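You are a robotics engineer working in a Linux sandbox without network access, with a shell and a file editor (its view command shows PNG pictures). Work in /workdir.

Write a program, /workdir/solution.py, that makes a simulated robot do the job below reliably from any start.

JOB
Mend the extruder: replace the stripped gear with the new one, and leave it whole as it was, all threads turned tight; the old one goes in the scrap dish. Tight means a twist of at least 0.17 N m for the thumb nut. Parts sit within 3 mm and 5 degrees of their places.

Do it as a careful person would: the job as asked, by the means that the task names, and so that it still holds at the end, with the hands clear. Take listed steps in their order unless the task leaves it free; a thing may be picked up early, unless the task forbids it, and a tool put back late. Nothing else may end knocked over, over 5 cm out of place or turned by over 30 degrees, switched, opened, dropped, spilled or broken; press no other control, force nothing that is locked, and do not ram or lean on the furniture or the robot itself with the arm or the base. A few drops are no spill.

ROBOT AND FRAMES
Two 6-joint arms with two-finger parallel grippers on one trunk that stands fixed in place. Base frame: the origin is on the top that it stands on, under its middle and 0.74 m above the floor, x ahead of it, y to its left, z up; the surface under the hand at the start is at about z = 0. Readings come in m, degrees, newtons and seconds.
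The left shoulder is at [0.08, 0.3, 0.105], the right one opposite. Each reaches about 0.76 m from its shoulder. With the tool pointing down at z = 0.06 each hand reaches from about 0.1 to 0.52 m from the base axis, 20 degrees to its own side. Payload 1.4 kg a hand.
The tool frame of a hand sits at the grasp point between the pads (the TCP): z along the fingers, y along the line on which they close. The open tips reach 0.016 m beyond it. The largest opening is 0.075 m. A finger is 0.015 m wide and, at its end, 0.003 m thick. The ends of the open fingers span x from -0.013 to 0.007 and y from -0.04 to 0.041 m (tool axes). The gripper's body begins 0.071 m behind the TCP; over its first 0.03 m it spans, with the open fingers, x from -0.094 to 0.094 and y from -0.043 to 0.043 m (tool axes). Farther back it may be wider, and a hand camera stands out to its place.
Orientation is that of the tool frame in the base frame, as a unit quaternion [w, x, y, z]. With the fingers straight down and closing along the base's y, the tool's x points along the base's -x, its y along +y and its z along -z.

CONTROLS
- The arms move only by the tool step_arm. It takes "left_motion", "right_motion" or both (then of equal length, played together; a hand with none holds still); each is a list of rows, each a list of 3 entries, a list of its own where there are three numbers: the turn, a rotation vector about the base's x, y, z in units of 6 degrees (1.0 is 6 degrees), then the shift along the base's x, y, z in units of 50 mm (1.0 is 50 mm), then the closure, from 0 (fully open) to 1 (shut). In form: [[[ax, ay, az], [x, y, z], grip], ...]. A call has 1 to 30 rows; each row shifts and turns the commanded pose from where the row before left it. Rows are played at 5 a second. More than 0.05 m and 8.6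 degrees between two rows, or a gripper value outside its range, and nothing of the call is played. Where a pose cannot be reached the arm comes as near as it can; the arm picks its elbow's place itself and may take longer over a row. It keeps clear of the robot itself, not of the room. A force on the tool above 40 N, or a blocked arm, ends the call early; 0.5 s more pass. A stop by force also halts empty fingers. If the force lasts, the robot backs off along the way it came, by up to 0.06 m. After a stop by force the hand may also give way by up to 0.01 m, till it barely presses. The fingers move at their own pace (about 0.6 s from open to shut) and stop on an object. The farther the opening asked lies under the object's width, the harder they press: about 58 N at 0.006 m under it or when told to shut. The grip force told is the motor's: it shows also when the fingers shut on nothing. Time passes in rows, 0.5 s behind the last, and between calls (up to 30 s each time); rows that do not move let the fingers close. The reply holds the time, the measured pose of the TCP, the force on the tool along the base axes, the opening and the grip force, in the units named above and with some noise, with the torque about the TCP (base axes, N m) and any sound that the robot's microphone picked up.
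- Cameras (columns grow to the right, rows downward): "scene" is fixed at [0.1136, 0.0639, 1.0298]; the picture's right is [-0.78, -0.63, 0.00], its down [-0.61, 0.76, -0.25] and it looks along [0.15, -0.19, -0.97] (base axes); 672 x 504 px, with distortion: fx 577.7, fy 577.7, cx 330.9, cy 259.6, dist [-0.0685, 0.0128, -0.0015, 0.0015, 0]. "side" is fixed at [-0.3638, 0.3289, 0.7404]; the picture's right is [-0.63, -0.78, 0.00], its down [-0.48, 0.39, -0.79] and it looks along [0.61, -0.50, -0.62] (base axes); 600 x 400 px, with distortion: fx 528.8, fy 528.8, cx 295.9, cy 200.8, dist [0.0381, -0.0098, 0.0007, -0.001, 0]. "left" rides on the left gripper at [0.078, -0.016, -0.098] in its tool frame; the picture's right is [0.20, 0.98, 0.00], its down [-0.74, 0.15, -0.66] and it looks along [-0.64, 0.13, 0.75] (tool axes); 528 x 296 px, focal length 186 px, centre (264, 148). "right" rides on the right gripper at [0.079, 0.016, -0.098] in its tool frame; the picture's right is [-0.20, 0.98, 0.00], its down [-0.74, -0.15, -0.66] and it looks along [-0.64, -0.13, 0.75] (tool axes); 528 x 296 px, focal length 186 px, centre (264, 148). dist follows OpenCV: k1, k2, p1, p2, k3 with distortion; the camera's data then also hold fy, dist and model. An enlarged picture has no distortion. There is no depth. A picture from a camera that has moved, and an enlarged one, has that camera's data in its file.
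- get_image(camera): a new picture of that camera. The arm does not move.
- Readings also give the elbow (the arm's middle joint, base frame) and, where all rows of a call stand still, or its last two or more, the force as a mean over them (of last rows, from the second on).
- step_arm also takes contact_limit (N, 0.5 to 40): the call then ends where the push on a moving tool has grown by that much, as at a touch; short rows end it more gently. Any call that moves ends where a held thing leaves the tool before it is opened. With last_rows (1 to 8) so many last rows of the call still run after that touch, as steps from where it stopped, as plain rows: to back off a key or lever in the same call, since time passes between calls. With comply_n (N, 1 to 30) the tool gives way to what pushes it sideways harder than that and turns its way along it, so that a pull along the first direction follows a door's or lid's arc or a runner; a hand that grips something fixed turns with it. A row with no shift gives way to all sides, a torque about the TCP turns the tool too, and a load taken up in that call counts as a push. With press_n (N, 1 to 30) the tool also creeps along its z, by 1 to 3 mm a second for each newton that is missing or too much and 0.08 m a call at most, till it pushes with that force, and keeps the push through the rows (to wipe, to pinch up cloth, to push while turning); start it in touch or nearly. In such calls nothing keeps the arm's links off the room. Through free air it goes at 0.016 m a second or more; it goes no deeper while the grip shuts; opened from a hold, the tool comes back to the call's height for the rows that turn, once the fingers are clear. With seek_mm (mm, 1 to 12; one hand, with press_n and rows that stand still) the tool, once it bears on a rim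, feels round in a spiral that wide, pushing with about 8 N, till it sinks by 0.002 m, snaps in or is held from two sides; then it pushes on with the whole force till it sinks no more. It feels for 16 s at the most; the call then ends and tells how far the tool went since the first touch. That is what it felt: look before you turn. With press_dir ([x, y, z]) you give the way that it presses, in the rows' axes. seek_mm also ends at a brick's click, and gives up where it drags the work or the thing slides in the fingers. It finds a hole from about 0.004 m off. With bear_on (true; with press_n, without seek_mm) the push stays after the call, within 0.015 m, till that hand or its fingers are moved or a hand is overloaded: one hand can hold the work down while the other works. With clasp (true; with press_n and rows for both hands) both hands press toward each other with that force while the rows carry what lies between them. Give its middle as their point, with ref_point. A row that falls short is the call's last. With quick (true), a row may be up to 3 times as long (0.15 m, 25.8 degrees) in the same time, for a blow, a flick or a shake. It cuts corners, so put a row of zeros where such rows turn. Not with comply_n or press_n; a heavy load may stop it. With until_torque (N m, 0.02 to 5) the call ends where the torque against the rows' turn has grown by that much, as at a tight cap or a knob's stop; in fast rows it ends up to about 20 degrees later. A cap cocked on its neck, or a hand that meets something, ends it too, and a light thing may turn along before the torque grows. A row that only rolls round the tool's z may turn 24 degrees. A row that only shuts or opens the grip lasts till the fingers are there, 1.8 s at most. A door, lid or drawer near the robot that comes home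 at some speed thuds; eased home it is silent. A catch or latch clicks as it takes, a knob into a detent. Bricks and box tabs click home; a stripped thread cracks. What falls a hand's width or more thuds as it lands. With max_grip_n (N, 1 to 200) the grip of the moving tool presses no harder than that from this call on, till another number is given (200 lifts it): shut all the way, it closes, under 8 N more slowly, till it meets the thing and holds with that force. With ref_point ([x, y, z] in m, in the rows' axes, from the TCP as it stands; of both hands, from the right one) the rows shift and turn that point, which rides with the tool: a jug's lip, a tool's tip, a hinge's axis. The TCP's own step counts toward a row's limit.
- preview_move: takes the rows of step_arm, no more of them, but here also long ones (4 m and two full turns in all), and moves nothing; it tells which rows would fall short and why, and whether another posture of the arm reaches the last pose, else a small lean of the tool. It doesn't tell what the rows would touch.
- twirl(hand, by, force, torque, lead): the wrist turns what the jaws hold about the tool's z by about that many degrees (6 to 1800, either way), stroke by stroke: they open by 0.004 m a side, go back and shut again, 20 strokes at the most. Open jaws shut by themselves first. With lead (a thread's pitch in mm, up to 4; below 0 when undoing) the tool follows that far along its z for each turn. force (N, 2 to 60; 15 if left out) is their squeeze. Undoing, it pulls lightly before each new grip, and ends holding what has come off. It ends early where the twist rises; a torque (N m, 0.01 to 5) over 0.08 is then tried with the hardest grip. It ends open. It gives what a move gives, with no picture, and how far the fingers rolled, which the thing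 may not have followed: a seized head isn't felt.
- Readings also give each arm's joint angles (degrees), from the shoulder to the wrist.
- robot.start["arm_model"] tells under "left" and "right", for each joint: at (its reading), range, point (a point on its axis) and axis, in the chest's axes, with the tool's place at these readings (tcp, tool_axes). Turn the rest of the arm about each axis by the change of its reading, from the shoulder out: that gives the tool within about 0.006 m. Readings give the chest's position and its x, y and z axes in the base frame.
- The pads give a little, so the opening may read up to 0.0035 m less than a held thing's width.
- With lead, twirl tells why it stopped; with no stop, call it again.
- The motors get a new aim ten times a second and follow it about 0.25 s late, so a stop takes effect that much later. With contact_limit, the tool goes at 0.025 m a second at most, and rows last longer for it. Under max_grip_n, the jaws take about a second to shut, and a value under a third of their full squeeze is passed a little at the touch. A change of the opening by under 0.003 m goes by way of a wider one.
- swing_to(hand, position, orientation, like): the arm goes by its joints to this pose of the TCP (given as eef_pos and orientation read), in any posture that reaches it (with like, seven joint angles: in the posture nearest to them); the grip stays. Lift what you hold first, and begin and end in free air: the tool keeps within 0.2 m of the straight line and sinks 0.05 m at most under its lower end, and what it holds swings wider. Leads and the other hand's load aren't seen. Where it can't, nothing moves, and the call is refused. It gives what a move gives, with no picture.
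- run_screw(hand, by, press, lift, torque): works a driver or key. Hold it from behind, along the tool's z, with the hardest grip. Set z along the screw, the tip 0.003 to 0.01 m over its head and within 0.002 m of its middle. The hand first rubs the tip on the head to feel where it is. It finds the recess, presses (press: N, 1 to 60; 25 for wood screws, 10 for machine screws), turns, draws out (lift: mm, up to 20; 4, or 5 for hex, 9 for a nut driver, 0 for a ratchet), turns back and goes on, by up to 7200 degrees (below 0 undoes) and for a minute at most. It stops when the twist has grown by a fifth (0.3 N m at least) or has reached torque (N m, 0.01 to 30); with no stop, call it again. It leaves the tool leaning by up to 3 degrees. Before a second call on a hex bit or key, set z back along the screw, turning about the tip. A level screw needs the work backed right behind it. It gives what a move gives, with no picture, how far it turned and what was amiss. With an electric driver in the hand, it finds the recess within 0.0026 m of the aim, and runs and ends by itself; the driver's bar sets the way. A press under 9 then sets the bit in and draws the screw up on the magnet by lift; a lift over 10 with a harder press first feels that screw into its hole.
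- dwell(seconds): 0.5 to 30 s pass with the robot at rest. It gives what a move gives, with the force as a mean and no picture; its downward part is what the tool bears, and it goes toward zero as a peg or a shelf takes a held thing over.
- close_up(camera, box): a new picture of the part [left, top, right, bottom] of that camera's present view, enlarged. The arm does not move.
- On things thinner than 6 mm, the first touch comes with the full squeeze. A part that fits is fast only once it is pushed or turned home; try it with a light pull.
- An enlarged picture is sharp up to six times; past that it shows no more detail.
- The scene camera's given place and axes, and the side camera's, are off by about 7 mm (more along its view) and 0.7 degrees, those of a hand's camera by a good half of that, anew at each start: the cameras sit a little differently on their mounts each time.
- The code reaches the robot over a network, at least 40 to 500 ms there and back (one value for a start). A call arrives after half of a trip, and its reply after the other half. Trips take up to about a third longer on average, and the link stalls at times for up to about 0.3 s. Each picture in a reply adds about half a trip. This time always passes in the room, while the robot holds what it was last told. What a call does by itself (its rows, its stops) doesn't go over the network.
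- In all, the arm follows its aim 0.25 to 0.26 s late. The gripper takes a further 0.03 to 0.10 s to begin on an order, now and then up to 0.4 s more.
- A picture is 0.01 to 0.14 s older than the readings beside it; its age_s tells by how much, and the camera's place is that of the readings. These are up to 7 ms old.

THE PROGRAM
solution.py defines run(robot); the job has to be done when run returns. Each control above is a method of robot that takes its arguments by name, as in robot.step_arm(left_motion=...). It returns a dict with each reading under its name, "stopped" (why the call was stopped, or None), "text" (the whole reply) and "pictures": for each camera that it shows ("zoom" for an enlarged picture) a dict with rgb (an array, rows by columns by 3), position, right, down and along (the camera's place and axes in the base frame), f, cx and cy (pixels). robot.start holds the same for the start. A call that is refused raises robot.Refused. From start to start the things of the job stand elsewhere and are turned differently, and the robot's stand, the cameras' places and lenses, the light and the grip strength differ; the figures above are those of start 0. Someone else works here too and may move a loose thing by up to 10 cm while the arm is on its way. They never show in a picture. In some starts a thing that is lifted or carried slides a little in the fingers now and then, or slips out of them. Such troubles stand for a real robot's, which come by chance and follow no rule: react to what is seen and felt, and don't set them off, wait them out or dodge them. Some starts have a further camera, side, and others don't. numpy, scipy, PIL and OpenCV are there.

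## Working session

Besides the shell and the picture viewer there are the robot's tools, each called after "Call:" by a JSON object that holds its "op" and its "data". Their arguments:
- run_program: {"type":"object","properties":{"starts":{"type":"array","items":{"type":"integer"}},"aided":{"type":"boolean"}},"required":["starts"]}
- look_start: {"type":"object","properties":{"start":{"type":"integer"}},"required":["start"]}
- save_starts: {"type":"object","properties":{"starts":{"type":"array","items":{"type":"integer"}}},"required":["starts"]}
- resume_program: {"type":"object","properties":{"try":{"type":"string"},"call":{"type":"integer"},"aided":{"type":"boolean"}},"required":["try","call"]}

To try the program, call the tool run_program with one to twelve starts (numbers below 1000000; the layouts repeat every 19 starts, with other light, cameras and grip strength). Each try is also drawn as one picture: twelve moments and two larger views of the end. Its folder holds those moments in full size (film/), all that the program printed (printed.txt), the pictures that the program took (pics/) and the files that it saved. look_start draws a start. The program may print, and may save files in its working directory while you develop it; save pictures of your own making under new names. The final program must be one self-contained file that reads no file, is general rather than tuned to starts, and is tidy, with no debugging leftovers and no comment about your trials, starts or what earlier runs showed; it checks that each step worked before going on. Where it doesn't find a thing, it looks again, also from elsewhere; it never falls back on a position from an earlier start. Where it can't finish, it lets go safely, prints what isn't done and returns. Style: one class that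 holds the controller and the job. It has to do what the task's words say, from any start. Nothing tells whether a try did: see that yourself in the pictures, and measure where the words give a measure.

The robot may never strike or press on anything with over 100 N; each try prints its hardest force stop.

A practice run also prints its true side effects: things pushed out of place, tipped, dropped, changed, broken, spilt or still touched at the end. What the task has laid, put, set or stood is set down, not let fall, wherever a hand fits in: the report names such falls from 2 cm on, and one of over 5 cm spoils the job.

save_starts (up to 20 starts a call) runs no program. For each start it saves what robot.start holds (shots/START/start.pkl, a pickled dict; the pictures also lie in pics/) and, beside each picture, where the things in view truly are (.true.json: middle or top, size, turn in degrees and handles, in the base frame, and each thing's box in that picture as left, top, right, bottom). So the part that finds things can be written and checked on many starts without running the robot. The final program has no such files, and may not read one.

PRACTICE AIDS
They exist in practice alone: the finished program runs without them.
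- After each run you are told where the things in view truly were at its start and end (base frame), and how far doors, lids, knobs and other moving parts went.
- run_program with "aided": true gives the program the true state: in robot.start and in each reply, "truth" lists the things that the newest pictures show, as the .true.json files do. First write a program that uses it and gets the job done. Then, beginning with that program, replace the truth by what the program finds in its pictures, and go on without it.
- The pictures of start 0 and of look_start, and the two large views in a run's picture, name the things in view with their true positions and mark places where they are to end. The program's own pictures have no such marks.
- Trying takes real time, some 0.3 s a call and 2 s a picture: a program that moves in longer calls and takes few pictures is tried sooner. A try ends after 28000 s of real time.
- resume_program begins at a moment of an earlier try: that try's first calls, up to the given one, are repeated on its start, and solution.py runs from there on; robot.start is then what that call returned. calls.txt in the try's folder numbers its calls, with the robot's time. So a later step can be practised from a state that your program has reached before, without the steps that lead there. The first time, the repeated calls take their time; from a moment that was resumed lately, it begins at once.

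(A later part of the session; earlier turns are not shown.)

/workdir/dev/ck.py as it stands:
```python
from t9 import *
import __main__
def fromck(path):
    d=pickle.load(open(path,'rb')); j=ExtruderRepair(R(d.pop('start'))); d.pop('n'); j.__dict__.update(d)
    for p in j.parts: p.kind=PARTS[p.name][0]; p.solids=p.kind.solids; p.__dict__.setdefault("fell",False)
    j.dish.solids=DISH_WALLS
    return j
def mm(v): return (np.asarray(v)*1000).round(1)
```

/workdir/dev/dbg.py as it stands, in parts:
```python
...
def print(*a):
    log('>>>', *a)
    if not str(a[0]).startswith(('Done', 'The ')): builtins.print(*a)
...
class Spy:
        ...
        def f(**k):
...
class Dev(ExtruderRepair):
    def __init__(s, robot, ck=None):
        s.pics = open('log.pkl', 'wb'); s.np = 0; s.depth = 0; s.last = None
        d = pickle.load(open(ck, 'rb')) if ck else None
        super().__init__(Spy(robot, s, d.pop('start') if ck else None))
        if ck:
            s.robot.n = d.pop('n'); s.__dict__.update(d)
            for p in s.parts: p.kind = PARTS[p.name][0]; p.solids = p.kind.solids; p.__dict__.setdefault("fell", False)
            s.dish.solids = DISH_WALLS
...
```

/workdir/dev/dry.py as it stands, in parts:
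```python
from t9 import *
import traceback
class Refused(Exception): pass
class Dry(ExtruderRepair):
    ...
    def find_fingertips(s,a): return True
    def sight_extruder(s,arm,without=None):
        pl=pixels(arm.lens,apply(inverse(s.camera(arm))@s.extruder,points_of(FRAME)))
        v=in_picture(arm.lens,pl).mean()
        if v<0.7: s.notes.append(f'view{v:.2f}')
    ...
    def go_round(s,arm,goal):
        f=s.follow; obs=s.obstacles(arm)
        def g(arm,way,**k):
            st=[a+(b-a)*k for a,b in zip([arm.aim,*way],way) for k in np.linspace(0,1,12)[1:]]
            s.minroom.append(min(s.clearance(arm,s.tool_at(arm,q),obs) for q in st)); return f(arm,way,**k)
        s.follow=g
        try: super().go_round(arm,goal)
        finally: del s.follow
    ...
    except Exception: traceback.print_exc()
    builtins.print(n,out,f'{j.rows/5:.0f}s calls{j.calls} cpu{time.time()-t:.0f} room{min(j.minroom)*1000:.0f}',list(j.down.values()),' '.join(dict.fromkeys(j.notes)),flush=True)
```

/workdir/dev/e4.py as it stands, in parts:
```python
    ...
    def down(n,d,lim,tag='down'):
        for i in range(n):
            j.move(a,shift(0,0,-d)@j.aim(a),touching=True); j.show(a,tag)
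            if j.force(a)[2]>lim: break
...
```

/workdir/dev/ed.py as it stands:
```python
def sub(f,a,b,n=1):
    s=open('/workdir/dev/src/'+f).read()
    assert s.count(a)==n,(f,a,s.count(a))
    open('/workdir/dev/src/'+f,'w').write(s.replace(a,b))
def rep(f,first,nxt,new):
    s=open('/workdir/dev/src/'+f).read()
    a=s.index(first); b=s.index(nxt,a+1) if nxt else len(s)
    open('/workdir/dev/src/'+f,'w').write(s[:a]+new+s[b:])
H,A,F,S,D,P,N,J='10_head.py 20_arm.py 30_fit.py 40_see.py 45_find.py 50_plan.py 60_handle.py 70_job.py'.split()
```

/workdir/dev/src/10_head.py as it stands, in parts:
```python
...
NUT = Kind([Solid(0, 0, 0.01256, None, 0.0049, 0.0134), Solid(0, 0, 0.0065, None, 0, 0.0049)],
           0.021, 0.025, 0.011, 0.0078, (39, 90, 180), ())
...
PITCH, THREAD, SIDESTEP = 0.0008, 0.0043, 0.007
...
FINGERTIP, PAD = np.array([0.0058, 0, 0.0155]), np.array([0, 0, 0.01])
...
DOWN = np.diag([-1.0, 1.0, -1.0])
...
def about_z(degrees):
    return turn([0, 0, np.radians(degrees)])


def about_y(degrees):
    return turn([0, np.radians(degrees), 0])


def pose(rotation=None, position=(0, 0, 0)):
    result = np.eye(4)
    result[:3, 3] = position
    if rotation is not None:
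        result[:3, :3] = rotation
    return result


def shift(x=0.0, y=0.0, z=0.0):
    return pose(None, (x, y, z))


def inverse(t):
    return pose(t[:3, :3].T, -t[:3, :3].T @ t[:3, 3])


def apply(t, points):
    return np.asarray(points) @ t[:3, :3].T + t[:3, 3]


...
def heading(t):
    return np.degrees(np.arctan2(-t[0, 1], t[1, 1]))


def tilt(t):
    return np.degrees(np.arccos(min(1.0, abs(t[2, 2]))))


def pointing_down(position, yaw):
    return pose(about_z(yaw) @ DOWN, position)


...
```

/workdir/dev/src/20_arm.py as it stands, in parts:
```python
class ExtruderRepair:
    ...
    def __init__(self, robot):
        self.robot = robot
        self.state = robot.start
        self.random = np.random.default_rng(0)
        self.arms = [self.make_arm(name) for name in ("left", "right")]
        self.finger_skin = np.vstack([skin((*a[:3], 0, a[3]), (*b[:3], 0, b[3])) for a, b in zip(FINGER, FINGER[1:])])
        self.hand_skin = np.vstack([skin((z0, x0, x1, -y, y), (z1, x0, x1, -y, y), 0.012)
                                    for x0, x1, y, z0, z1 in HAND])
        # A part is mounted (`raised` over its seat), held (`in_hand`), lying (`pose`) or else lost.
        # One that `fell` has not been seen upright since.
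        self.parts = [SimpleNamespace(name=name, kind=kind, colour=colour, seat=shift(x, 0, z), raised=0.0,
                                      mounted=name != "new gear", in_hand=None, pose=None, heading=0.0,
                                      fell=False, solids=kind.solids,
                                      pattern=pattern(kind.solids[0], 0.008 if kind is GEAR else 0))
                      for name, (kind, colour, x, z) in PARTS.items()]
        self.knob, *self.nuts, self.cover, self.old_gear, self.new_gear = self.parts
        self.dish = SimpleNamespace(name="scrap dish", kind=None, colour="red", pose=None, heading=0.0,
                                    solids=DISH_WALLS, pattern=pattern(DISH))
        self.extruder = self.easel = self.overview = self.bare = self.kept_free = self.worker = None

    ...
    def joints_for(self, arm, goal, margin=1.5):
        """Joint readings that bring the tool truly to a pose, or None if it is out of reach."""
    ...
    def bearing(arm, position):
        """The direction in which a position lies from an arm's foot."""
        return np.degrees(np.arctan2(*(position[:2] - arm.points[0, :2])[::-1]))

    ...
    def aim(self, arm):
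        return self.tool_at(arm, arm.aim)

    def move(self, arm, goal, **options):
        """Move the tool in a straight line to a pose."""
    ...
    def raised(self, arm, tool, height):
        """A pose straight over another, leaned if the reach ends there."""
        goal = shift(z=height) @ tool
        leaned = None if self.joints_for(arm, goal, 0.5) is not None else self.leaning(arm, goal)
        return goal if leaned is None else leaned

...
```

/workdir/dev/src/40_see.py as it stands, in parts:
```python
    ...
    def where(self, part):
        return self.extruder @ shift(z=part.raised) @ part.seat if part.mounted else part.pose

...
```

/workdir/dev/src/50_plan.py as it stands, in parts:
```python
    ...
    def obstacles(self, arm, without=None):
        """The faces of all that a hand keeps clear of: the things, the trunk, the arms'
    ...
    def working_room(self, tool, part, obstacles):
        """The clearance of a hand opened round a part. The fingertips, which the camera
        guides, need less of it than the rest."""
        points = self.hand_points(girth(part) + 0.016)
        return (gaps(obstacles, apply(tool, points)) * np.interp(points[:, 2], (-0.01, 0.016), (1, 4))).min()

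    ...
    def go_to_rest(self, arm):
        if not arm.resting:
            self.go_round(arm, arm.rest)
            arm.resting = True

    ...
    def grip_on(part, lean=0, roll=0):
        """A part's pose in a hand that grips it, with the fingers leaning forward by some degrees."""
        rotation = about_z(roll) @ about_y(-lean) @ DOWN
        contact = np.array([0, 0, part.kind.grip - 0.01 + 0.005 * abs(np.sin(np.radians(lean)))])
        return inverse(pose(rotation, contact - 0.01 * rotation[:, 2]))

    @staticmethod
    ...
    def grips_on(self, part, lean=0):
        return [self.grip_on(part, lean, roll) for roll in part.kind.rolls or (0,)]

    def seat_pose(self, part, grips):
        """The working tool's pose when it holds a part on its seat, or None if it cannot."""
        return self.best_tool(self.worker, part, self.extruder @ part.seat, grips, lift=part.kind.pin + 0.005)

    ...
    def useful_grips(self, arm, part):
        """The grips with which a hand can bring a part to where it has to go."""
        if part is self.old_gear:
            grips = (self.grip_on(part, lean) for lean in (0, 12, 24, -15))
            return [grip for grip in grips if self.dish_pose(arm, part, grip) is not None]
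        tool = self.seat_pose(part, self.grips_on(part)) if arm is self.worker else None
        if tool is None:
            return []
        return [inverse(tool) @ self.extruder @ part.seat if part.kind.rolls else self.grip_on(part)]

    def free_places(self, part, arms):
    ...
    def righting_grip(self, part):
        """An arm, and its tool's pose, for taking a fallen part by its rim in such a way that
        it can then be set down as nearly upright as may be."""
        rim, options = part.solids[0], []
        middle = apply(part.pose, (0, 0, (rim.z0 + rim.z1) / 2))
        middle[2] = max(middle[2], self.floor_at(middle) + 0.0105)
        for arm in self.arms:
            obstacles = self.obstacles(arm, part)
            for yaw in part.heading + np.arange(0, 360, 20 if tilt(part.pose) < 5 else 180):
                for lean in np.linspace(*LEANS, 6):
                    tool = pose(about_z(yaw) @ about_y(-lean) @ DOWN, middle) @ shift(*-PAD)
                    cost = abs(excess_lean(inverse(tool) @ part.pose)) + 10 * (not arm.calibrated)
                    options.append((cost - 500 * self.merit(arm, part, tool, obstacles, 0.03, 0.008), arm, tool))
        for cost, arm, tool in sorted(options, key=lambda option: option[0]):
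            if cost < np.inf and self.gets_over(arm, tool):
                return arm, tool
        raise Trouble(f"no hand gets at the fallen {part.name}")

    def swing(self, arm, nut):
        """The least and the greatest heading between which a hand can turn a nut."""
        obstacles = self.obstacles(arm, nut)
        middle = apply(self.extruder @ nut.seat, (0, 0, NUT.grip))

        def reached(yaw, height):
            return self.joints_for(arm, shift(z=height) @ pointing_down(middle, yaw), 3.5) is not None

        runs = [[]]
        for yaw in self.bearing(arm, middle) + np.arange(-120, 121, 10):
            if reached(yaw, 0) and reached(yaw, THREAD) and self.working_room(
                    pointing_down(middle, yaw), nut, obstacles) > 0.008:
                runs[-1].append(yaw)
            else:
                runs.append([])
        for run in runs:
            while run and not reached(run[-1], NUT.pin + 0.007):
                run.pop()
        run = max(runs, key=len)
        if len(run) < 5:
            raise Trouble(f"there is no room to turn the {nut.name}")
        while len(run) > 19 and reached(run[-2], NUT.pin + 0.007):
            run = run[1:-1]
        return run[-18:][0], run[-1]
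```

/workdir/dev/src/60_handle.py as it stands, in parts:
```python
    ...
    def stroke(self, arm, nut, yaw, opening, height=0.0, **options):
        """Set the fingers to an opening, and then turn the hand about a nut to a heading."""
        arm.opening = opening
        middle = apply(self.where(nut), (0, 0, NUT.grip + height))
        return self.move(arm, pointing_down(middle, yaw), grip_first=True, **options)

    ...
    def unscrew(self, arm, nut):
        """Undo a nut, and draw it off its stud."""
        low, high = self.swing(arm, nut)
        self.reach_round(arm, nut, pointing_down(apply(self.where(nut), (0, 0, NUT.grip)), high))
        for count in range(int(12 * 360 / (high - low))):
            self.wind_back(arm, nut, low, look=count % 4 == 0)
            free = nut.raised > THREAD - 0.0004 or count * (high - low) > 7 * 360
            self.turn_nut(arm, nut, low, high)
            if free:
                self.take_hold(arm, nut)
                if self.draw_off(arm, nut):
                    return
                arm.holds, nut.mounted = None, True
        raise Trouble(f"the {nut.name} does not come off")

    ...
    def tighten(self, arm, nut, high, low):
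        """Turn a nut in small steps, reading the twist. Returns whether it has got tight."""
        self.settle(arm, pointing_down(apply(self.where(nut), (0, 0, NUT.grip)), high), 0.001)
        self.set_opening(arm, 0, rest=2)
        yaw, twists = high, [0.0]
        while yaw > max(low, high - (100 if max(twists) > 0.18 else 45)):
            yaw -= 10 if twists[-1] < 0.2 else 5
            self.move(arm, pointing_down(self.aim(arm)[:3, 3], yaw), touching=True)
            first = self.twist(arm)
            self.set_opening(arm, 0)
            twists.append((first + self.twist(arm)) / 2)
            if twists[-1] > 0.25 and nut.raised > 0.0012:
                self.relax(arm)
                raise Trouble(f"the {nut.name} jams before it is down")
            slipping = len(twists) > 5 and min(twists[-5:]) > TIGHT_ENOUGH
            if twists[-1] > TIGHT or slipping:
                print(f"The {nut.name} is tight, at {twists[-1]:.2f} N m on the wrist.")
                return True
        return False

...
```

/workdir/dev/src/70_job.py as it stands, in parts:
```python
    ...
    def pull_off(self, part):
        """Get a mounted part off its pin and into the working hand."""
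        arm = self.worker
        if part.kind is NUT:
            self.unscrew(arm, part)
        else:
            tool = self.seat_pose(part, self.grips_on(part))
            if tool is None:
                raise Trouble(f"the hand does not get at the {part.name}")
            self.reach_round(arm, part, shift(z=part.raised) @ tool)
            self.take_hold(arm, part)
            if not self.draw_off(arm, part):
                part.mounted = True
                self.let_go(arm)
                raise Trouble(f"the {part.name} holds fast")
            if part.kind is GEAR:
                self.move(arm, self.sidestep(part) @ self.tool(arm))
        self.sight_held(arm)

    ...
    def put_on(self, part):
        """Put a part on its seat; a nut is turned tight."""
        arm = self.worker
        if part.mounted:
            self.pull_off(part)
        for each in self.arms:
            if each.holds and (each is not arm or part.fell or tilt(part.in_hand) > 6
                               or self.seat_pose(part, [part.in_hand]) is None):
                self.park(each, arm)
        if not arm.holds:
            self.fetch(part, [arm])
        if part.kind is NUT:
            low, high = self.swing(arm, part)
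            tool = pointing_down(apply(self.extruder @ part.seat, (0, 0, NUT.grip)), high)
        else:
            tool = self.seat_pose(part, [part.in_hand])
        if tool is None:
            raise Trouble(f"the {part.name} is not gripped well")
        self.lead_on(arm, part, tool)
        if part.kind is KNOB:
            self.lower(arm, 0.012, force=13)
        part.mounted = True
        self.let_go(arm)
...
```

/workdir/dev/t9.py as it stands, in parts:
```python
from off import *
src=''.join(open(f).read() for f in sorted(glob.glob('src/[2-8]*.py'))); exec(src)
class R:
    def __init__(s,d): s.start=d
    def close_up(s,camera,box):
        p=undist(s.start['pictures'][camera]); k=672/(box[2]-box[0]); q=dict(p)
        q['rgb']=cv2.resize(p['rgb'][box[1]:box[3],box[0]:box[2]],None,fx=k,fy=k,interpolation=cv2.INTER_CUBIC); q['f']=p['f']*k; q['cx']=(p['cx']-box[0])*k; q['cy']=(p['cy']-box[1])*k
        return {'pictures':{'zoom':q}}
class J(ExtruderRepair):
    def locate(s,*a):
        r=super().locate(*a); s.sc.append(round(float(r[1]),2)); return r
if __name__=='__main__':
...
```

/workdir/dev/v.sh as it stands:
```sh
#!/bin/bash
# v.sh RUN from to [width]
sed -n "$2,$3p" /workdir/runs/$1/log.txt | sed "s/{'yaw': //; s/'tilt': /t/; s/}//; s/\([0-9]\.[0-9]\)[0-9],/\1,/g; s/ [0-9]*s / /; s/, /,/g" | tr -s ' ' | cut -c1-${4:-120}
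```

Call:
{"op": "run_program", "data": {"starts": [115,117,118,120,122,124,119,121], "aided": true}}

```text
start 115: the program ran to its end; ended at 1179 s after 586 calls; force stops 0; side effects: none; picture: runs/020_start115/film.png
truly, at the start (base frame, m): new gear middle [0.307, 0.005, 0.01], turned 115.0 degrees; extruder cover middle [0.235, 0.13, 0.087], turned -90.0 degrees; thumb nut middle [0.235, 0.186, 0.099], turned -90.0 degrees; thumb nut middle [0.235, 0.074, 0.099], turned -90.0 degrees; feed knob middle [0.235, 0.139, 0.103], turned -90.0 degrees; scrap top [0.245, -0.17, 0.004], turned -90.0 degrees; scrap dish middle [0.245, -0.17, 0.013], turned -90.0 degrees; filament spool middle [0.615, -0.41, 0.033], turned 144.0 degrees; leaflet middle [0.553, 0.16, 0.133], turned -72.0 degrees
truly, at the end (base frame, m): new gear middle [0.235, 0.115, 0.069], turned 107.0 degrees; extruder cover middle [0.235, 0.131, 0.087], turned -90.0 degrees; thumb nut middle [0.235, 0.186, 0.099], turned -105.0 degrees; thumb nut middle [0.235, 0.074, 0.099], turned -123.0 degrees; feed knob middle [0.235, 0.139, 0.103], turned -89.0 degrees; stripped gear middle [0.246, -0.148, 0.014], turned -171.0 degrees; scrap top [0.245, -0.17, 0.004], turned -90.0 degrees; scrap dish middle [0.245, -0.17, 0.013], turned -90.0 degrees; leaflet middle [0.553, 0.16, 0.133], turned -72.0 degrees; filament spool middle [0.615, -0.41, 0.033], turned 144.0 degrees

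start 117: the program ran to its end; ended at 1419 s after 670 calls; force stops 0; side effects: none; picture: runs/020_start117/film.png
truly, at the start (base frame, m): new gear middle [0.199, -0.111, 0.01], turned 117.0 degrees; extruder cover middle [0.235, 0.03, 0.087], turned -90.0 degrees; thumb nut middle [0.235, 0.086, 0.099], turned -90.0 degrees; thumb nut middle [0.235, -0.026, 0.099], turned -90.0 degrees; feed knob middle [0.235, 0.039, 0.103], turned -90.0 degrees; stripped gear middle [0.235, 0.015, 0.069], turned -90.0 degrees; scrap top [0.245, -0.27, 0.004], turned -90.0 degrees; leaflet middle [0.427, 0.148, 0.133], turned -90.0 degrees; scrap dish middle [0.245, -0.27, 0.013], turned -90.0 degrees; filament spool middle [0.615, -0.51, 0.033], turned 144.0 degrees; stock carton middle [0.615, 0.55, 0.055], turned -95.0 degrees
truly, at the end (base frame, m): new gear middle [0.235, 0.015, 0.069], turned 97.0 degrees; extruder cover middle [0.235, 0.03, 0.087], turned -90.0 degrees; thumb nut middle [0.235, 0.086, 0.099], turned -99.0 degrees; thumb nut middle [0.235, -0.026, 0.099], turned -124.0 degrees; feed knob middle [0.235, 0.039, 0.103], turned -90.0 degrees; stripped gear middle [0.247, -0.273, 0.014], turned -50.0 degrees; scrap top [0.245, -0.27, 0.004], turned -90.0 degrees; scrap dish middle [0.245, -0.27, 0.013], turned -90.0 degrees; leaflet middle [0.427, 0.148, 0.133], turned -90.0 degrees; filament spool middle [0.615, -0.51, 0.033], turned 144.0 degrees; stock carton middle [0.615, 0.55, 0.055], turned -95.0 degrees

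start 118: the program ran to its end; ended at 1325 s after 797 calls; force stops 0; side effects: none; picture: runs/020_start118/film.png
truly, at the start (base frame, m): new gear middle [0.336, -0.04, 0.01], turned 135.0 degrees; extruder cover middle [0.235, 0.03, 0.087], turned -90.0 degrees; thumb nut middle [0.235, 0.086, 0.099], turned -90.0 degrees; thumb nut middle [0.235, -0.026, 0.099], turned -90.0 degrees; feed knob middle [0.235, 0.039, 0.103], turned -90.0 degrees; scrap top [0.191, -0.222, 0.004], turned 81.0 degrees; scrap dish middle [0.191, -0.222, 0.013], turned 81.0 degrees; leaflet middle [0.556, 0.032, 0.133], turned -88.0 degrees; filament spool middle [0.615, -0.51, 0.033], turned 144.0 degrees; stock carton middle [0.615, 0.55, 0.055], turned -95.0 degrees
truly, at the end (base frame, m): new gear middle [0.235, 0.015, 0.069], turned 122.0 degrees; extruder cover middle [0.235, 0.031, 0.087], turned -90.0 degrees; thumb nut middle [0.235, 0.086, 0.099], turned -111.0 degrees; thumb nut middle [0.235, -0.026, 0.099], turned -166.0 degrees; feed knob middle [0.235, 0.039, 0.103], turned -90.0 degrees; stripped gear middle [0.196, -0.22, 0.014], turned -98.0 degrees; scrap top [0.191, -0.222, 0.004], turned 81.0 degrees; scrap dish middle [0.191, -0.222, 0.013], turned 81.0 degrees; filament spool middle [0.615, -0.51, 0.033], turned 144.0 degrees; stock carton middle [0.615, 0.55, 0.055], turned -95.0 degrees

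start 120: the program ran to its end; ended at 1017 s after 561 calls; force stops 0; side effects: none; picture: runs/020_start120/film.png
truly, at the start (base frame, m): new gear middle [0.139, 0.011, 0.01], turned 18.0 degrees; extruder cover middle [0.235, 0.13, 0.087], turned -90.0 degrees; thumb nut middle [0.235, 0.186, 0.099], turned -90.0 degrees; thumb nut middle [0.235, 0.074, 0.099], turned -90.0 degrees; feed knob middle [0.235, 0.139, 0.103], turned -90.0 degrees; stripped gear middle [0.235, 0.115, 0.069], turned -90.0 degrees; scrap top [0.159, -0.107, 0.004], turned 70.0 degrees; leaflet middle [0.456, 0.146, 0.133], turned -90.0 degrees; filament spool middle [0.615, -0.41, 0.033], turned 144.0 degrees; scrap dish middle [0.159, -0.107, 0.013], turned 70.0 degrees
truly, at the end (base frame, m): new gear middle [0.235, 0.115, 0.069], turned 5.0 degrees; extruder cover middle [0.236, 0.131, 0.087], turned -90.0 degrees; thumb nut middle [0.235, 0.186, 0.099], turned -97.0 degrees; thumb nut middle [0.235, 0.074, 0.099], turned -108.0 degrees; feed knob middle [0.235, 0.139, 0.103], turned -90.0 degrees; stripped gear middle [0.161, -0.106, 0.014], turned -111.0 degrees; scrap top [0.159, -0.107, 0.004], turned 70.0 degrees; leaflet middle [0.456, 0.146, 0.133], turned -90.0 degrees; scrap dish middle [0.159, -0.107, 0.013], turned 70.0 degrees; filament spool middle [0.615, -0.41, 0.033], turned 144.0 degrees

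start 122: the program ran to its end; ended at 1001 s after 615 calls; force stops 0; side effects: none; picture: runs/020_start122/film.png
truly, at the start (base frame, m): new gear middle [0.271, -0.034, 0.01], turned 140.0 degrees; extruder cover middle [0.235, 0.13, 0.087], turned -90.0 degrees; thumb nut middle [0.235, 0.186, 0.099], turned -90.0 degrees; thumb nut middle [0.235, 0.074, 0.099], turned -90.0 degrees; feed knob middle [0.235, 0.139, 0.103], turned -90.0 degrees; stripped gear middle [0.235, 0.115, 0.069], turned -90.0 degrees; scrap top [0.245, -0.17, 0.004], turned -90.0 degrees; scrap dish middle [0.245, -0.17, 0.013], turned -90.0 degrees; filament spool middle [0.615, -0.41, 0.033], turned 144.0 degrees; leaflet middle [0.424, -0.002, 0.133], turned -90.0 degrees; stock carton middle [0.615, 0.65, 0.055], turned -95.0 degrees
truly, at the end (base frame, m): new gear middle [0.235, 0.115, 0.069], turned 152.0 degrees; extruder cover middle [0.235, 0.13, 0.087], turned -90.0 degrees; thumb nut middle [0.235, 0.186, 0.099], turned -120.0 degrees; thumb nut middle [0.235, 0.074, 0.099], turned -120.0 degrees; feed knob middle [0.235, 0.139, 0.103], turned -89.0 degrees; stripped gear middle [0.247, -0.17, 0.014], turned -40.0 degrees; scrap top [0.245, -0.17, 0.004], turned -90.0 degrees; scrap dish middle [0.245, -0.17, 0.013], turned -90.0 degrees; leaflet middle [0.424, -0.002, 0.133], turned -90.0 degrees; filament spool middle [0.615, -0.41, 0.033], turned 144.0 degrees
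Trouble: the feed knob is not where it was.
Trouble: the left hand does not reach [0.263 0.354 0.16 ].
Trouble: the left hand does not reach [0.263 0.354 0.16 ].
Trouble: the left hand does not reach [0.263 0.354 0.16 ].
Trouble: the left hand does not reach [0.263 0.354 0.16 ].
Trouble: the left hand does not reach [0.263 0.354 0.16 ].
Trouble: the left hand does not reach [0.263 0.354 0.16 ].
Trouble: the left hand does not reach [0.263 0.354 0.16 ].
Trouble: the left hand does not reach [0.263 0.354 0.16 ].
Trouble: the left hand does not reach [0.263 0.354 0.16 ].
Not done: draw the hands clear.

start 124: the program ran to its end; ended at 1519 s after 749 calls; force stops 0; side effects: none; picture: runs/020_start124/film.png
truly, at the start (base frame, m): new gear middle [0.328, -0.034, 0.01], turned 149.0 degrees; extruder cover middle [0.235, 0.03, 0.087], turned -90.0 degrees; thumb nut middle [0.235, 0.086, 0.099], turned -90.0 degrees; thumb nut middle [0.235, -0.026, 0.099], turned -90.0 degrees; feed knob middle [0.235, 0.039, 0.103], turned -90.0 degrees; stripped gear middle [0.235, 0.015, 0.069], turned -90.0 degrees; scrap top [0.245, -0.27, 0.004], turned -90.0 degrees; scrap dish middle [0.245, -0.27, 0.013], turned -90.0 degrees; leaflet middle [0.561, -0.045, 0.133], turned -83.0 degrees; filament spool middle [0.615, -0.51, 0.033], turned 144.0 degrees; stock carton middle [0.615, 0.55, 0.055], turned -95.0 degrees
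truly, at the end (base frame, m): new gear middle [0.235, 0.015, 0.069], turned 98.0 degrees; extruder cover middle [0.235, 0.031, 0.087], turned -90.0 degrees; thumb nut middle [0.235, 0.086, 0.099], turned 147.0 degrees; thumb nut middle [0.235, -0.026, 0.099], turned -57.0 degrees; feed knob middle [0.235, 0.039, 0.103], turned -90.0 degrees; stripped gear middle [0.249, -0.271, 0.014], turned -100.0 degrees; scrap top [0.245, -0.27, 0.004], turned -90.0 degrees; scrap dish middle [0.245, -0.27, 0.013], turned -90.0 degrees; filament spool middle [0.615, -0.51, 0.033], turned 144.0 degrees; stock carton middle [0.615, 0.55, 0.055], turned -95.0 degrees; leaflet middle [0.561, -0.045, 0.133], turned -83.0 degrees
Trouble: the cover slipped out of the fingers.

start 119: the program ran to its end; ended at 237 s after 133 calls; force stops 0; side effects: none; picture: runs/020_start119/film.png
truly, at the start (base frame, m): new gear middle [0.18, -0.123, 0.01], turned -168.0 degrees; extruder cover middle [0.235, 0.03, 0.087], turned -90.0 degrees; thumb nut middle [0.235, 0.086, 0.099], turned -90.0 degrees; thumb nut middle [0.235, -0.026, 0.099], turned -90.0 degrees; feed knob middle [0.235, 0.039, 0.103], turned -90.0 degrees; stripped gear middle [0.235, 0.015, 0.069], turned -90.0 degrees; scrap top [0.181, -0.228, 0.004], turned -175.0 degrees; leaflet middle [0.404, 0.119, 0.133], turned -96.0 degrees; scrap dish middle [0.181, -0.228, 0.013], turned -175.0 degrees; filament spool middle [0.615, -0.51, 0.033], turned 144.0 degrees; stock carton middle [0.615, 0.55, 0.055], turned -95.0 degrees
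truly, at the end (base frame, m): new gear middle [0.18, -0.123, 0.01], turned -168.0 degrees; extruder cover middle [0.235, 0.03, 0.087], turned -90.0 degrees; thumb nut middle [0.079, 0.11, 0.007], turned -140.0 degrees; thumb nut middle [0.235, -0.026, 0.099], turned -90.0 degrees; feed knob middle [0.216, 0.191, 0.009], turned -20.0 degrees; stripped gear middle [0.235, 0.015, 0.069], turned -90.0 degrees; scrap top [0.181, -0.228, 0.004], turned -175.0 degrees; scrap dish middle [0.181, -0.228, 0.013], turned -175.0 degrees; leaflet middle [0.404, 0.119, 0.133], turned -96.0 degrees; filament spool middle [0.615, -0.51, 0.033], turned 144.0 degrees; stock carton middle [0.615, 0.55, 0.055], turned -95.0 degrees
Trouble: there is no room to turn the second thumb nut.
Trouble: there is no room to turn the second thumb nut.
Trouble: there is no room to turn the second thumb nut.
Trouble: there is no room to turn the second thumb nut.
Trouble: there is no room to turn the second thumb nut.
Trouble: there is no room to turn the second thumb nut.
Trouble: there is no room to turn the second thumb nut.
Trouble: there is no room to turn the second thumb nut.
Not done: take off the second thumb nut; take off the cover; put the stripped gear in the scrap dish; put on the new gear; put on the cover; put on the first thumb nut; put on the second thumb nut; put on the feed knob; draw the hands clear.

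start 121: the program ran to its end; ended at 1033 s after 588 calls; force stops 0; side effects: none; picture: runs/020_start121/film.png
truly, at the start (base frame, m): new gear middle [0.306, 0.131, 0.01], turned -167.0 degrees; extruder cover middle [0.235, 0.13, 0.087], turned -90.0 degrees; thumb nut middle [0.235, 0.186, 0.099], turned -90.0 degrees; thumb nut middle [0.235, 0.074, 0.099], turned -90.0 degrees; feed knob middle [0.235, 0.139, 0.103], turned -90.0 degrees; stripped gear middle [0.235, 0.115, 0.069], turned -90.0 degrees; scrap top [0.234, -0.065, 0.004], turned 178.0 degrees; filament spool middle [0.615, -0.41, 0.033], turned 144.0 degrees; leaflet middle [0.5, 0.032, 0.133], turned -94.0 degrees; scrap dish middle [0.234, -0.065, 0.013], turned 178.0 degrees; stock carton middle [0.615, 0.65, 0.055], turned -95.0 degrees
truly, at the end (base frame, m): new gear middle [0.235, 0.115, 0.069], turned 76.0 degrees; extruder cover middle [0.235, 0.131, 0.087], turned -91.0 degrees; thumb nut middle [0.235, 0.186, 0.099], turned -77.0 degrees; thumb nut middle [0.235, 0.074, 0.099], turned -102.0 degrees; feed knob middle [0.235, 0.139, 0.103], turned -90.0 degrees; stripped gear middle [0.237, -0.065, 0.014], turned -91.0 degrees; scrap top [0.234, -0.065, 0.004], turned 178.0 degrees; scrap dish middle [0.234, -0.065, 0.013], turned 178.0 degrees; leaflet middle [0.5, 0.032, 0.133], turned -94.0 degrees; filament spool middle [0.615, -0.41, 0.033], turned 144.0 degrees
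```

```bash
cd /workdir/runs; grep -H "is tight" 020_*/log.txt | cut -c1-110; cd ../dev; ls ../runs/020_start122 ../runs/020_start119; cat > /tmp/a.py <<'E'
import sys,glob; sys.path.insert(0,'/workdir/dev')
from ck import *
def last(run): return max(glob.glob(f'/workdir/runs/{run}/ck_*.pkl'),key=lambda f:int(f.split('_')[-1][:-4]))
for run in sorted(glob.glob('/workdir/runs/020_*'))+sorted(glob.glob('/workdir/runs/018_*')):
    run=run.split('/')[-1]; j=fromck(last(run)); a=j.worker
    print(run,np.degrees(a.errors[:6]).round(1),mm(a.errors[6:11]),np.degrees(a.errors[11:14]).round(1),np.degrees(j.joints_for(a,a.rest,-10)).round(1))
j=fromck(last('020_start119')); a=j.worker; nut=j.nuts[1]
obs=j.obstacles(a,nut); middle=apply(j.extruder@nut.seat,(0,0,NUT.grip)); print(mm(middle),mm(j.easel[:3,3]),heading(j.easel))
for yaw in j.bearing(a,middle)+np.arange(-120,121,20):
    print(round(yaw),[ (lambda q:None if q is None else np.degrees(q).round(0).tolist())(j.joints_for(a,shift(z=h)@pointing_down(middle,yaw),-10)) for h in (0,NUT.pin+0.007)],mm(j.working_room(pointing_down(middle,yaw),nut,obs)))
E
python3 /tmp/a.py
```

```text
020_start115/log.txt:>>> The first thumb nut is tight, at 0.41 N m on the wrist.
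020_start115/log.txt:>>> The second thumb nut is tight, at 0.41 N m on the wrist.
020_start117/log.txt:>>> The first thumb nut is tight, at 0.43 N m on the wrist.
020_start117/log.txt:>>> The second thumb nut is tight, at 0.42 N m on the wrist.
020_start118/log.txt:>>> The first thumb nut is tight, at 0.42 N m on the wrist.
020_start118/log.txt:>>> The second thumb nut is tight, at 0.41 N m on the wrist.
020_start120/log.txt:>>> The first thumb nut is tight, at 0.41 N m on the wrist.
020_start120/log.txt:>>> The second thumb nut is tight, at 0.49 N m on the wrist.
020_start121/log.txt:>>> The first thumb nut is tight, at 0.47 N m on the wrist.
020_start121/log.txt:>>> The second thumb nut is tight, at 0.41 N m on the wrist.
020_start122/log.txt:>>> The first thumb nut is tight, at 0.44 N m on the wrist.
020_start122/log.txt:>>> The second thumb nut is tight, at 0.50 N m on the wrist.
020_start124/log.txt:>>> The first thumb nut is tight, at 0.42 N m on the wrist.
020_start124/log.txt:>>> The second thumb nut is tight, at 0.42 N m on the wrist.
../runs/020_start119:
calls.txt
ck_0.pkl
ck_108.pkl
ck_13.pkl
ck_43.pkl
film
film.png
log.pkl
log.txt
pics
printed.txt
solution.py

../runs/020_start122:
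calls.txt
ck_0.pkl
ck_102.pkl
ck_13.pkl
ck_162.pkl
ck_188.pkl
ck_247.pkl
ck_304.pkl
ck_350.pkl
ck_38.pkl
ck_437.pkl
ck_532.pkl
ck_588.pkl
film
film.png
log.pkl
log.txt
pics
printed.txt
solution.py
020_start115 [-0.   0.7 -0.   1.4  0.1  0.8] [ 4.1  6.9 -0.4 -0.  -0. ] [0.6 0.1 0. ] [-13.1  -5.7 101.3  82.2  90.5   0.9]
020_start117 [-0.2  0.7  0.4  1.  -0.4 -0.3] [-19.2   7.7  -0.5   0.3  -1.3] [0.3 0.5 0. ] [-12.   -1.3  96.8  81.7  90.4   3.1]
020_start118 [-0.1  0.4 -0.3 -2.2 -0.4 -0.2] [-1.8 -9.5 -0.9  0.  -0.1] [ 0.3 -0.1  0. ] [-16.7  -3.1  99.6  85.7  90.4  -1.5]
020_start119 [ 0.1  0.1  0.1 -3.8 -1.  -1.5] [-14.   11.5  -0.9   0.1   0.1] [-0.1  0.2  0. ] [-12.   -1.7  97.9  87.2  90.8   4.6]
020_start120 [ 0.1 -0.1  0.2 -1.3 -0.8 -1.4] [-10.7   9.5  -0.1  -0.3   0. ] [-0.  -0.2  0.1] [-12.6  -1.5  98.   84.8  90.8   4.2]
020_start121 [-0.4  0.2  0.3  1.6 -0.4 -0.6] [-6.  21.5 -1.   0.1  0.4] [-0.4 -0.1  0. ] [-9.8 -3.6 99.5 82.  90.1  5.5]
020_start122 [-0.   0.3 -0.5 -5.3  0.4 -0.4] [-19.9 -11.3  -0.2  -0.5  -0.3] [0.2 0.2 0.1] [-16.    0.8  96.2  88.4  89.8  -0.8]
020_start124 [-0.9  0.7 -0.5 -1.8 -1.3  4. ] [-10.9   8.3  -0.3  -0.9  -0.2] [0.2 0.1 0. ] [-11.8  -2.5  99.   85.1  91.4  -1.6]
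018_start0 [ 0.4  0.9 -0.   0.6  0.1 -3.3] [-0.4  5.6 -0.8 -0.5 -0.1] [-0.6  0.1  0.1] [-14.7  -5.  100.6  82.7  89.2   4.2]
018_start11 [-1.   0.7  0.3  1.1 -2.9  1.3] [ 1.8 -0.7 -0.5  0.2 -0.7] [-0.5  0.6 -0. ] [-14.5  -5.2 100.7  81.8  92.4  -2. ]
018_start15 [ 0.1  0.5  0.3  2.3 -0.2  0.6] [  1.6 -18.5  -0.2  -0.4   0.4] [ 0.1 -0.4  0. ] [-19.4  -2.9  98.6  81.5  90.1  -4.6]
018_start16 [0.6 0.5 0.4 0.3 0.3 6.5] [12.1  5.3 -0.9 -0.7 -0. ] [ 0.2  0.2 -0. ] [-15.2  -7.2 102.4  83.4  89.7  -6.1]
018_start17 [ 0.   0.4  0.1  2.5 -0.4  0.8] [27.4  5.5 -0.3  0.2  0.5] [-0.4  0.1 -0. ] [-15.8 -10.2 105.2  81.8  90.   -1.5]
018_start5 [ 0.5 -0.   0.1 -3.9 -1.  -1.9] [-12.1  20.3  -0.2   0.3   0.1] [-0.1  0.2  0. ] [-10.5  -2.   98.6  87.2  90.9   6.9]
018_start7 [ 0.4 -0.2  0.7  1.4 -0.9 -0.4] [ -3.4 -11.   -0.4   0.3   0.3] [-0.3  0.1 -0. ] [-17.6  -2.2  98.1  82.   90.7  -1.8]
018_start9 [-1.4  0.5  0.3 -0.  -0.7  1.4] [-12.   -2.8  -0.9  -0.7  -0.1] [0.4 0.2 0.1] [-13.4  -1.7  97.5  83.2  90.9  -1.2]
[238.6 -16.3 113. ] [405.3 130.4   0. ] -95.89712843084406
-181 [[65.0, 19.0, 84.0, 80.0, 91.0, -114.0], [65.0, 20.0, 80.0, 85.0, 91.0, -114.0]] 20.0
-161 [[66.0, 23.0, 79.0, 82.0, 91.0, -93.0], [66.0, 23.0, 75.0, 86.0, 91.0, -93.0]] 20.0
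-141 [[66.0, 26.0, 74.0, 83.0, 91.0, -73.0], [66.0, 27.0, 70.0, 87.0, 91.0, -73.0]] 20.0
-121 [[65.0, 30.0, 69.0, 85.0, 91.0, -54.0], [65.0, 30.0, 64.0, 89.0, 91.0, -54.0]] 20.0
-101 [[63.0, 33.0, 65.0, 86.0, 91.0, -36.0], [63.0, 33.0, 60.0, 91.0, 91.0, -36.0]] 20.0
-81 [[61.0, 34.0, 62.0, 87.0, 91.0, -17.0], [61.0, 35.0, 56.0, 92.0, 91.0, -17.0]] 20.0
-61 [[59.0, 35.0, 61.0, 87.0, 91.0, 1.0], [59.0, 36.0, 55.0, 92.0, 91.0, 1.0]] 20.0
-41 [[57.0, 34.0, 62.0, 87.0, 91.0, 19.0], [57.0, 35.0, 56.0, 92.0, 91.0, 19.0]] 20.0
-21 [[56.0, 33.0, 65.0, 86.0, 91.0, 37.0], [56.0, 33.0, 60.0, 91.0, 91.0, 37.0]] 20.0
-1 [[54.0, 30.0, 69.0, 84.0, 91.0, 55.0], [54.0, 30.0, 64.0, 89.0, 91.0, 55.0]] 20.0
19 [[53.0, 26.0, 74.0, 83.0, 91.0, 74.0], [53.0, 27.0, 69.0, 87.0, 91.0, 74.0]] 20.0
39 [[53.0, 23.0, 79.0, 81.0, 91.0, 94.0], [53.0, 23.0, 75.0, 86.0, 91.0, 94.0]] 20.0
59 [[54.0, 20.0, 84.0, 80.0, 91.0, 115.0], [54.0, 20.0, 80.0, 84.0, 91.0, 115.0]] 20.0
```

```bash
cd /workdir/dev; python3 - <<'E'
from ed import *
sub(H,"""def pointing_down(position, yaw):
    return pose(about_z(yaw) @ DOWN, position)
""","""def pointing_down(position, yaw, lean=0):
    \"\"\"A tool's pose with the fingers down, or leaning forward from there by some degrees.\"\"\"
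    return pose(about_z(yaw) @ about_y(-lean) @ DOWN, position)
""")
sub(H,"heading=0.0,\n                                      fell=False,","heading=0.0,\n                                      lean=0, fell=False,")
sub(P,"""        rotation = about_z(roll) @ about_y(-lean) @ DOWN
        contact = np.array([0, 0, part.kind.grip - 0.01 + 0.005 * abs(np.sin(np.radians(lean)))])
        return inverse(pose(rotation, contact - 0.01 * rotation[:, 2]))
""","""        contact = 0, 0, part.kind.grip - PAD[2] + 0.005 * abs(np.sin(np.radians(lean)))
        return inverse(pointing_down(contact, roll, lean) @ shift(*-PAD))
""")
sub(P,"tool = pose(about_z(yaw) @ about_y(-lean) @ DOWN, middle) @ shift(*-PAD)","tool = pointing_down(middle, yaw, lean) @ shift(*-PAD)")
sub(P,"self.go_round(arm, arm.rest)\n","self.go_round(arm, self.raised(arm, arm.rest, 0))\n")
sub(P,"""    def seat_pose(self, part, grips):
        \"\"\"The working tool's pose when it holds a part on its seat, or None if it cannot.\"\"\"
        return""","""    def choose_lean(self, part):
        \"\"\"Note how far the fingers have to lean for the working hand to lift a part off its pin.\"\"\"
        top = apply(self.extruder @ part.seat, (0, 0, part.kind.grip + part.kind.pin + 0.012))
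        for part.lean in (0, 4, 8, 12, 16):
            tool = pointing_down(top, self.bearing(self.worker, top), part.lean)
            if self.joints_for(self.worker, tool, 3) is not None:
                break

    def seat_pose(self, part, grips):
        \"\"\"The working tool's pose when it holds a part on its seat, or None if it cannot.\"\"\"
        return""")
sub(P,"""        tool = self.seat_pose(part, self.grips_on(part)) if arm is self.worker else None
        if tool is None:
            return []
        return [inverse(tool) @ self.extruder @ part.seat if part.kind.rolls else self.grip_on(part)]
""","""        self.choose_lean(part)
        tool = self.seat_pose(part, self.grips_on(part, part.lean)) if arm is self.worker else None
        return [] if tool is None else [inverse(tool) @ self.extruder @ part.seat]
""")
sub(P,"""    def swing(self, arm, nut):""","""    def round_nut(self, nut, yaw, height):
        \"\"\"The tool's pose at a heading round a nut that is some height over its seat.\"\"\"
        return pointing_down(apply(self.extruder @ nut.seat, (0, 0, NUT.grip + height)), yaw, nut.lean)

    def swing(self, arm, nut):""")
sub(P,"""        middle = apply(self.extruder @ nut.seat, (0, 0, NUT.grip))

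        def reached(yaw, height):
            return self.joints_for(arm, shift(z=height) @ pointing_down(middle, yaw), 3.5) is not None

        runs = [[]]
        for yaw in self.bearing(arm, middle) + np.arange(-120, 121, 10):
            if reached(yaw, 0) and reached(yaw, THREAD) and self.working_room(
                    pointing_down(middle, yaw), nut, obstacles) > 0.008:
""","""
        def reached(yaw, height):
            return self.joints_for(arm, self.round_nut(nut, yaw, height), 3.5) is not None

        runs = [[]]
        for yaw in self.bearing(arm, (self.extruder @ nut.seat)[:3, 3]) + np.arange(-120, 121, 10):
            if reached(yaw, 0) and reached(yaw, THREAD) and self.working_room(
                    self.round_nut(nut, yaw, 0), nut, obstacles) > 0.008:
""")
sub(N,"""        middle = apply(self.where(nut), (0, 0, NUT.grip + height))
        return self.move(arm, pointing_down(middle, yaw), grip_first=True, **options)""","""        return self.move(arm, self.round_nut(nut, yaw, nut.raised + height), grip_first=True, **options)""")
sub(N,"pointing_down(apply(self.where(nut), (0, 0, NUT.grip)), high)","self.round_nut(nut, high, nut.raised)",2)
sub(N,"pointing_down(self.aim(arm)[:3, 3], yaw)","pointing_down(self.aim(arm)[:3, 3], yaw, nut.lean)")
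sub(J,"""        arm = self.worker
        if part.kind is NUT:
            self.unscrew(arm, part)
        else:
            tool = self.seat_pose(part, self.grips_on(part))""","""        arm = self.worker
        self.choose_lean(part)
        if part.kind is NUT:
            self.unscrew(arm, part)
        else:
            tool = self.seat_pose(part, self.grips_on(part, part.lean))""")
sub(J,"tilt(part.in_hand) > 6\n","abs(tilt(part.in_hand) - part.lean) > 6\n")
sub(J,"""            low, high = self.swing(arm, part)
            tool = pointing_down(apply(self.extruder @ part.seat, (0, 0, NUT.grip)), high)
""","""            tool = self.round_nut(part, self.swing(arm, part)[1], 0)
""")
s=open('dry.py').read()
s=s.replace("    def sight_extruder(s,arm,without=None):\n","    def sight_extruder(s,arm,without=None):\n        arm.errors[3]=np.radians(float(os.environ.get('J4',0))); arm.errors[5]=np.radians(float(os.environ.get('J6',0)))\n").replace("import traceback","import traceback,os").replace("list(j.down.values())","list(j.down.values()),[p.lean for p in j.parts]")
open('dry.py','w').write(s)
s=open('dbg.py').read().replace('p.__dict__.setdefault("fell", False)','p.__dict__.setdefault("fell", False); p.__dict__.setdefault("lean", 0)'); open('dbg.py','w').write(s)
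s=open('ck.py').read().replace('p.__dict__.setdefault("fell",False)','p.__dict__.setdefault("fell",False); p.__dict__.setdefault("lean",0)'); open('ck.py','w').write(s)
E
export OMP_NUM_THREADS=1 OPENBLAS_NUM_THREADS=1; (J4=-7 timeout 560 python3 dry.py 5 0 7 16 17 11 > /tmp/d1.txt 2>&1 &) ; J4=-2 timeout 560 python3 dry.py 5 0 7 16 17 11 > /tmp/d2.txt 2>&1; sleep 30; cat /tmp/d1.txt /tmp/d2.txt | cut -c1-330
```

```text
Still running in the background as job /tmp/bash_jobs.1000/fb684d187a81 (pid 5803).Traceback (most recent call last):
  File "<stdin>", line 8, in <module>
  File "/workdir/dev/ed.py", line 3, in sub
    assert s.count(a)==n,(f,a,s.count(a))
           ^^^^^^^^^^^^^
AssertionError: ('10_head.py', 'heading=0.0,\n                                      fell=False,', 0)
```

```bash
cd /workdir/dev; n=$(grep -n "not where it was" ../runs/020_start122/log.txt | head -1 | cut -d: -f1); ./v.sh 020_start122 $((n-22)) $((n+22)) 150
```

```text
#526 . l1 [238.1 60.4 113.4] y12 t0.3 F [-2.4,0.6,-4.46] Tz 0.51 w 0.0238 50 
#527 . l0 [238.1 60.5 113.4] y12 t0.4 F [-2.6,-0.1,-4.15] Tz 0.49 w 0.0238 50 
>>> The second thumb nut is tight,at 0.50 N m on the wrist.
#527 tighten -> True raised 0.3
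#528 . l1 [238.6 61.4 113.3] y12 t0.4 F [0.5,-0.3,-0.07] Tz -0.04 w 0.0238 50 
#529 . l0 [238.7 61.1 113.3] y12 t0.4 F [0.4,-0.5,0.5] Tz -0.02 w 0.0389 0 
#530 . l3 [238.9 61.7 132.6] y13 t0.4 F [0.0,-0.4,-0.93] Tz -0.01 w 0.0389 0 
#530 sight_mounted left second thumb nut
#531 fit[153] n22 sh0.96 e766 [0.2 0.7 0.4] [ 0.1 -0.1 -0. ] 0.5s
#532 fit[154] n2 sh0.95 e215 [-0. -0.2 -0.9] [-0.6 -0.9 -0. ] 0.2s
#532 sight_mounted -> True raised -0.6
>>> Done: put on the second thumb nut.
CKPT 532
#532 put_on feed knob
#532 fetch feed knob 
#532 look_round
#533 pick_up left feed knob [138.3 -0.5 18.3]
#533 reach_round left feed knob [138.3 -0.5 18.3]
#533 go_round left [138.3 -0.5 48.3]
 TRUE feed knob [154. -53. 9.] -110.0,t0
#534 . l18 [137.5 0.4 50.9] y-69 t0.1 F [-0.3,0.1,0.83] Tz 0.02 w 0.0407 0 
#535 fit[155] n2 sh0.00 e239 [ 0.4 -0.4 -0. ] [-0. -0. -0.] 0.4s
>>> Trouble: the feed knob is not where it was.
#535 back_off feed knob
#536 . l1 [138. 0.6 50.9] y-69 t0.1 F [-0.5,0.4,0.7] Tz 0.02 w 0.0407 0 
#537 . l0 [138. 0.6 50.9] y-69 t0.1 F [-0.5,0.8,0.3] Tz 0.02 w 0.0407 0 
#538 . l2 [138.2 0.3 56.1] y-69 t0.1 F [0.1,0.0,-1.15] Tz 0.07 w 0.0407 0 
#538 put_on feed knob
#538 fetch feed knob 
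#538 find feed knob
#539 locate[156] 0.70 (array([163.4,-80.5]),93)
#539 pick_up left feed knob [163.4 -80.5 18. ]
#539 reach_round left feed knob [163.4 -80.5 18. ]
#539 go_round left [163.4 -80.5 48. ]
#540 . l6 [162.7 -79.5 52. ] y-71 t0.1 F [-0.3,0.3,0.54] Tz 0.0 w 0.0407 0 
#541 fit[157] n2 sh0.91 e235 [ -8. -10.8 1.6] [-0. -0.3 10.1] 0.1s
#542 . l2 [160. -66.7 36.1] y-61 t0.6 F [0.8,-2.4,0.07] Tz -0.03 w 0.0407 0 
#543 . l1 [160.1 -71. 39.3] y-61 t0.1 F [-0.1,1.4,-1.07] Tz -0.01 w 0.0407 0 
#544 . l1 [159. -69.8 38.8] y-61 t0.1 F [0.7,-1.9,0.28] Tz -0.01 w 0.0407 0 
#545 fit[158] n2 sh0.89 e238 [ 0.6 -2. 1.5] [ 0. -0.3 -0. ] 0.2s
#546 . l2 [156.5 -65.1 19.8] y-60 t0.4 F [0.7,-2.0,0.3] Tz -0.04 w 0.0407 0 
#547 . l1 [155.8 -66.8 19.8] y-60 t0.2 F [-0.4,2.0,-0.48] Tz -0.02 w 0.0407 0 
#548 . l1 [156.6 -68.2 19.4] y-60 t0.2 F [-0.8,2.8,-0.09] Tz 0.01 w 0.0407 0 
#549 fit[159] n2 sh0.87 e242 [1.2 0.2 0.2] [ 0. -0.2 -0.1] 0.2s
#549 take_hold left feed knob
```

```bash
kill -- -$(cat /tmp/bash_jobs.1000/fb684d187a81/pid) 2>/dev/null; pkill -f dry.py; cd /workdir/dev; python3 - <<'E'
from ed import *
sub(A,"heading=0.0,\n                                      fell=False,","heading=0.0,\n                                      lean=0, fell=False,") if 'fell=False' in open('src/'+A).read() else None
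E
grep -n "fell=False" src/*.py
```

```text
src/20_arm.py:16:                                      lean=0, fell=False, solids=kind.solids,
```

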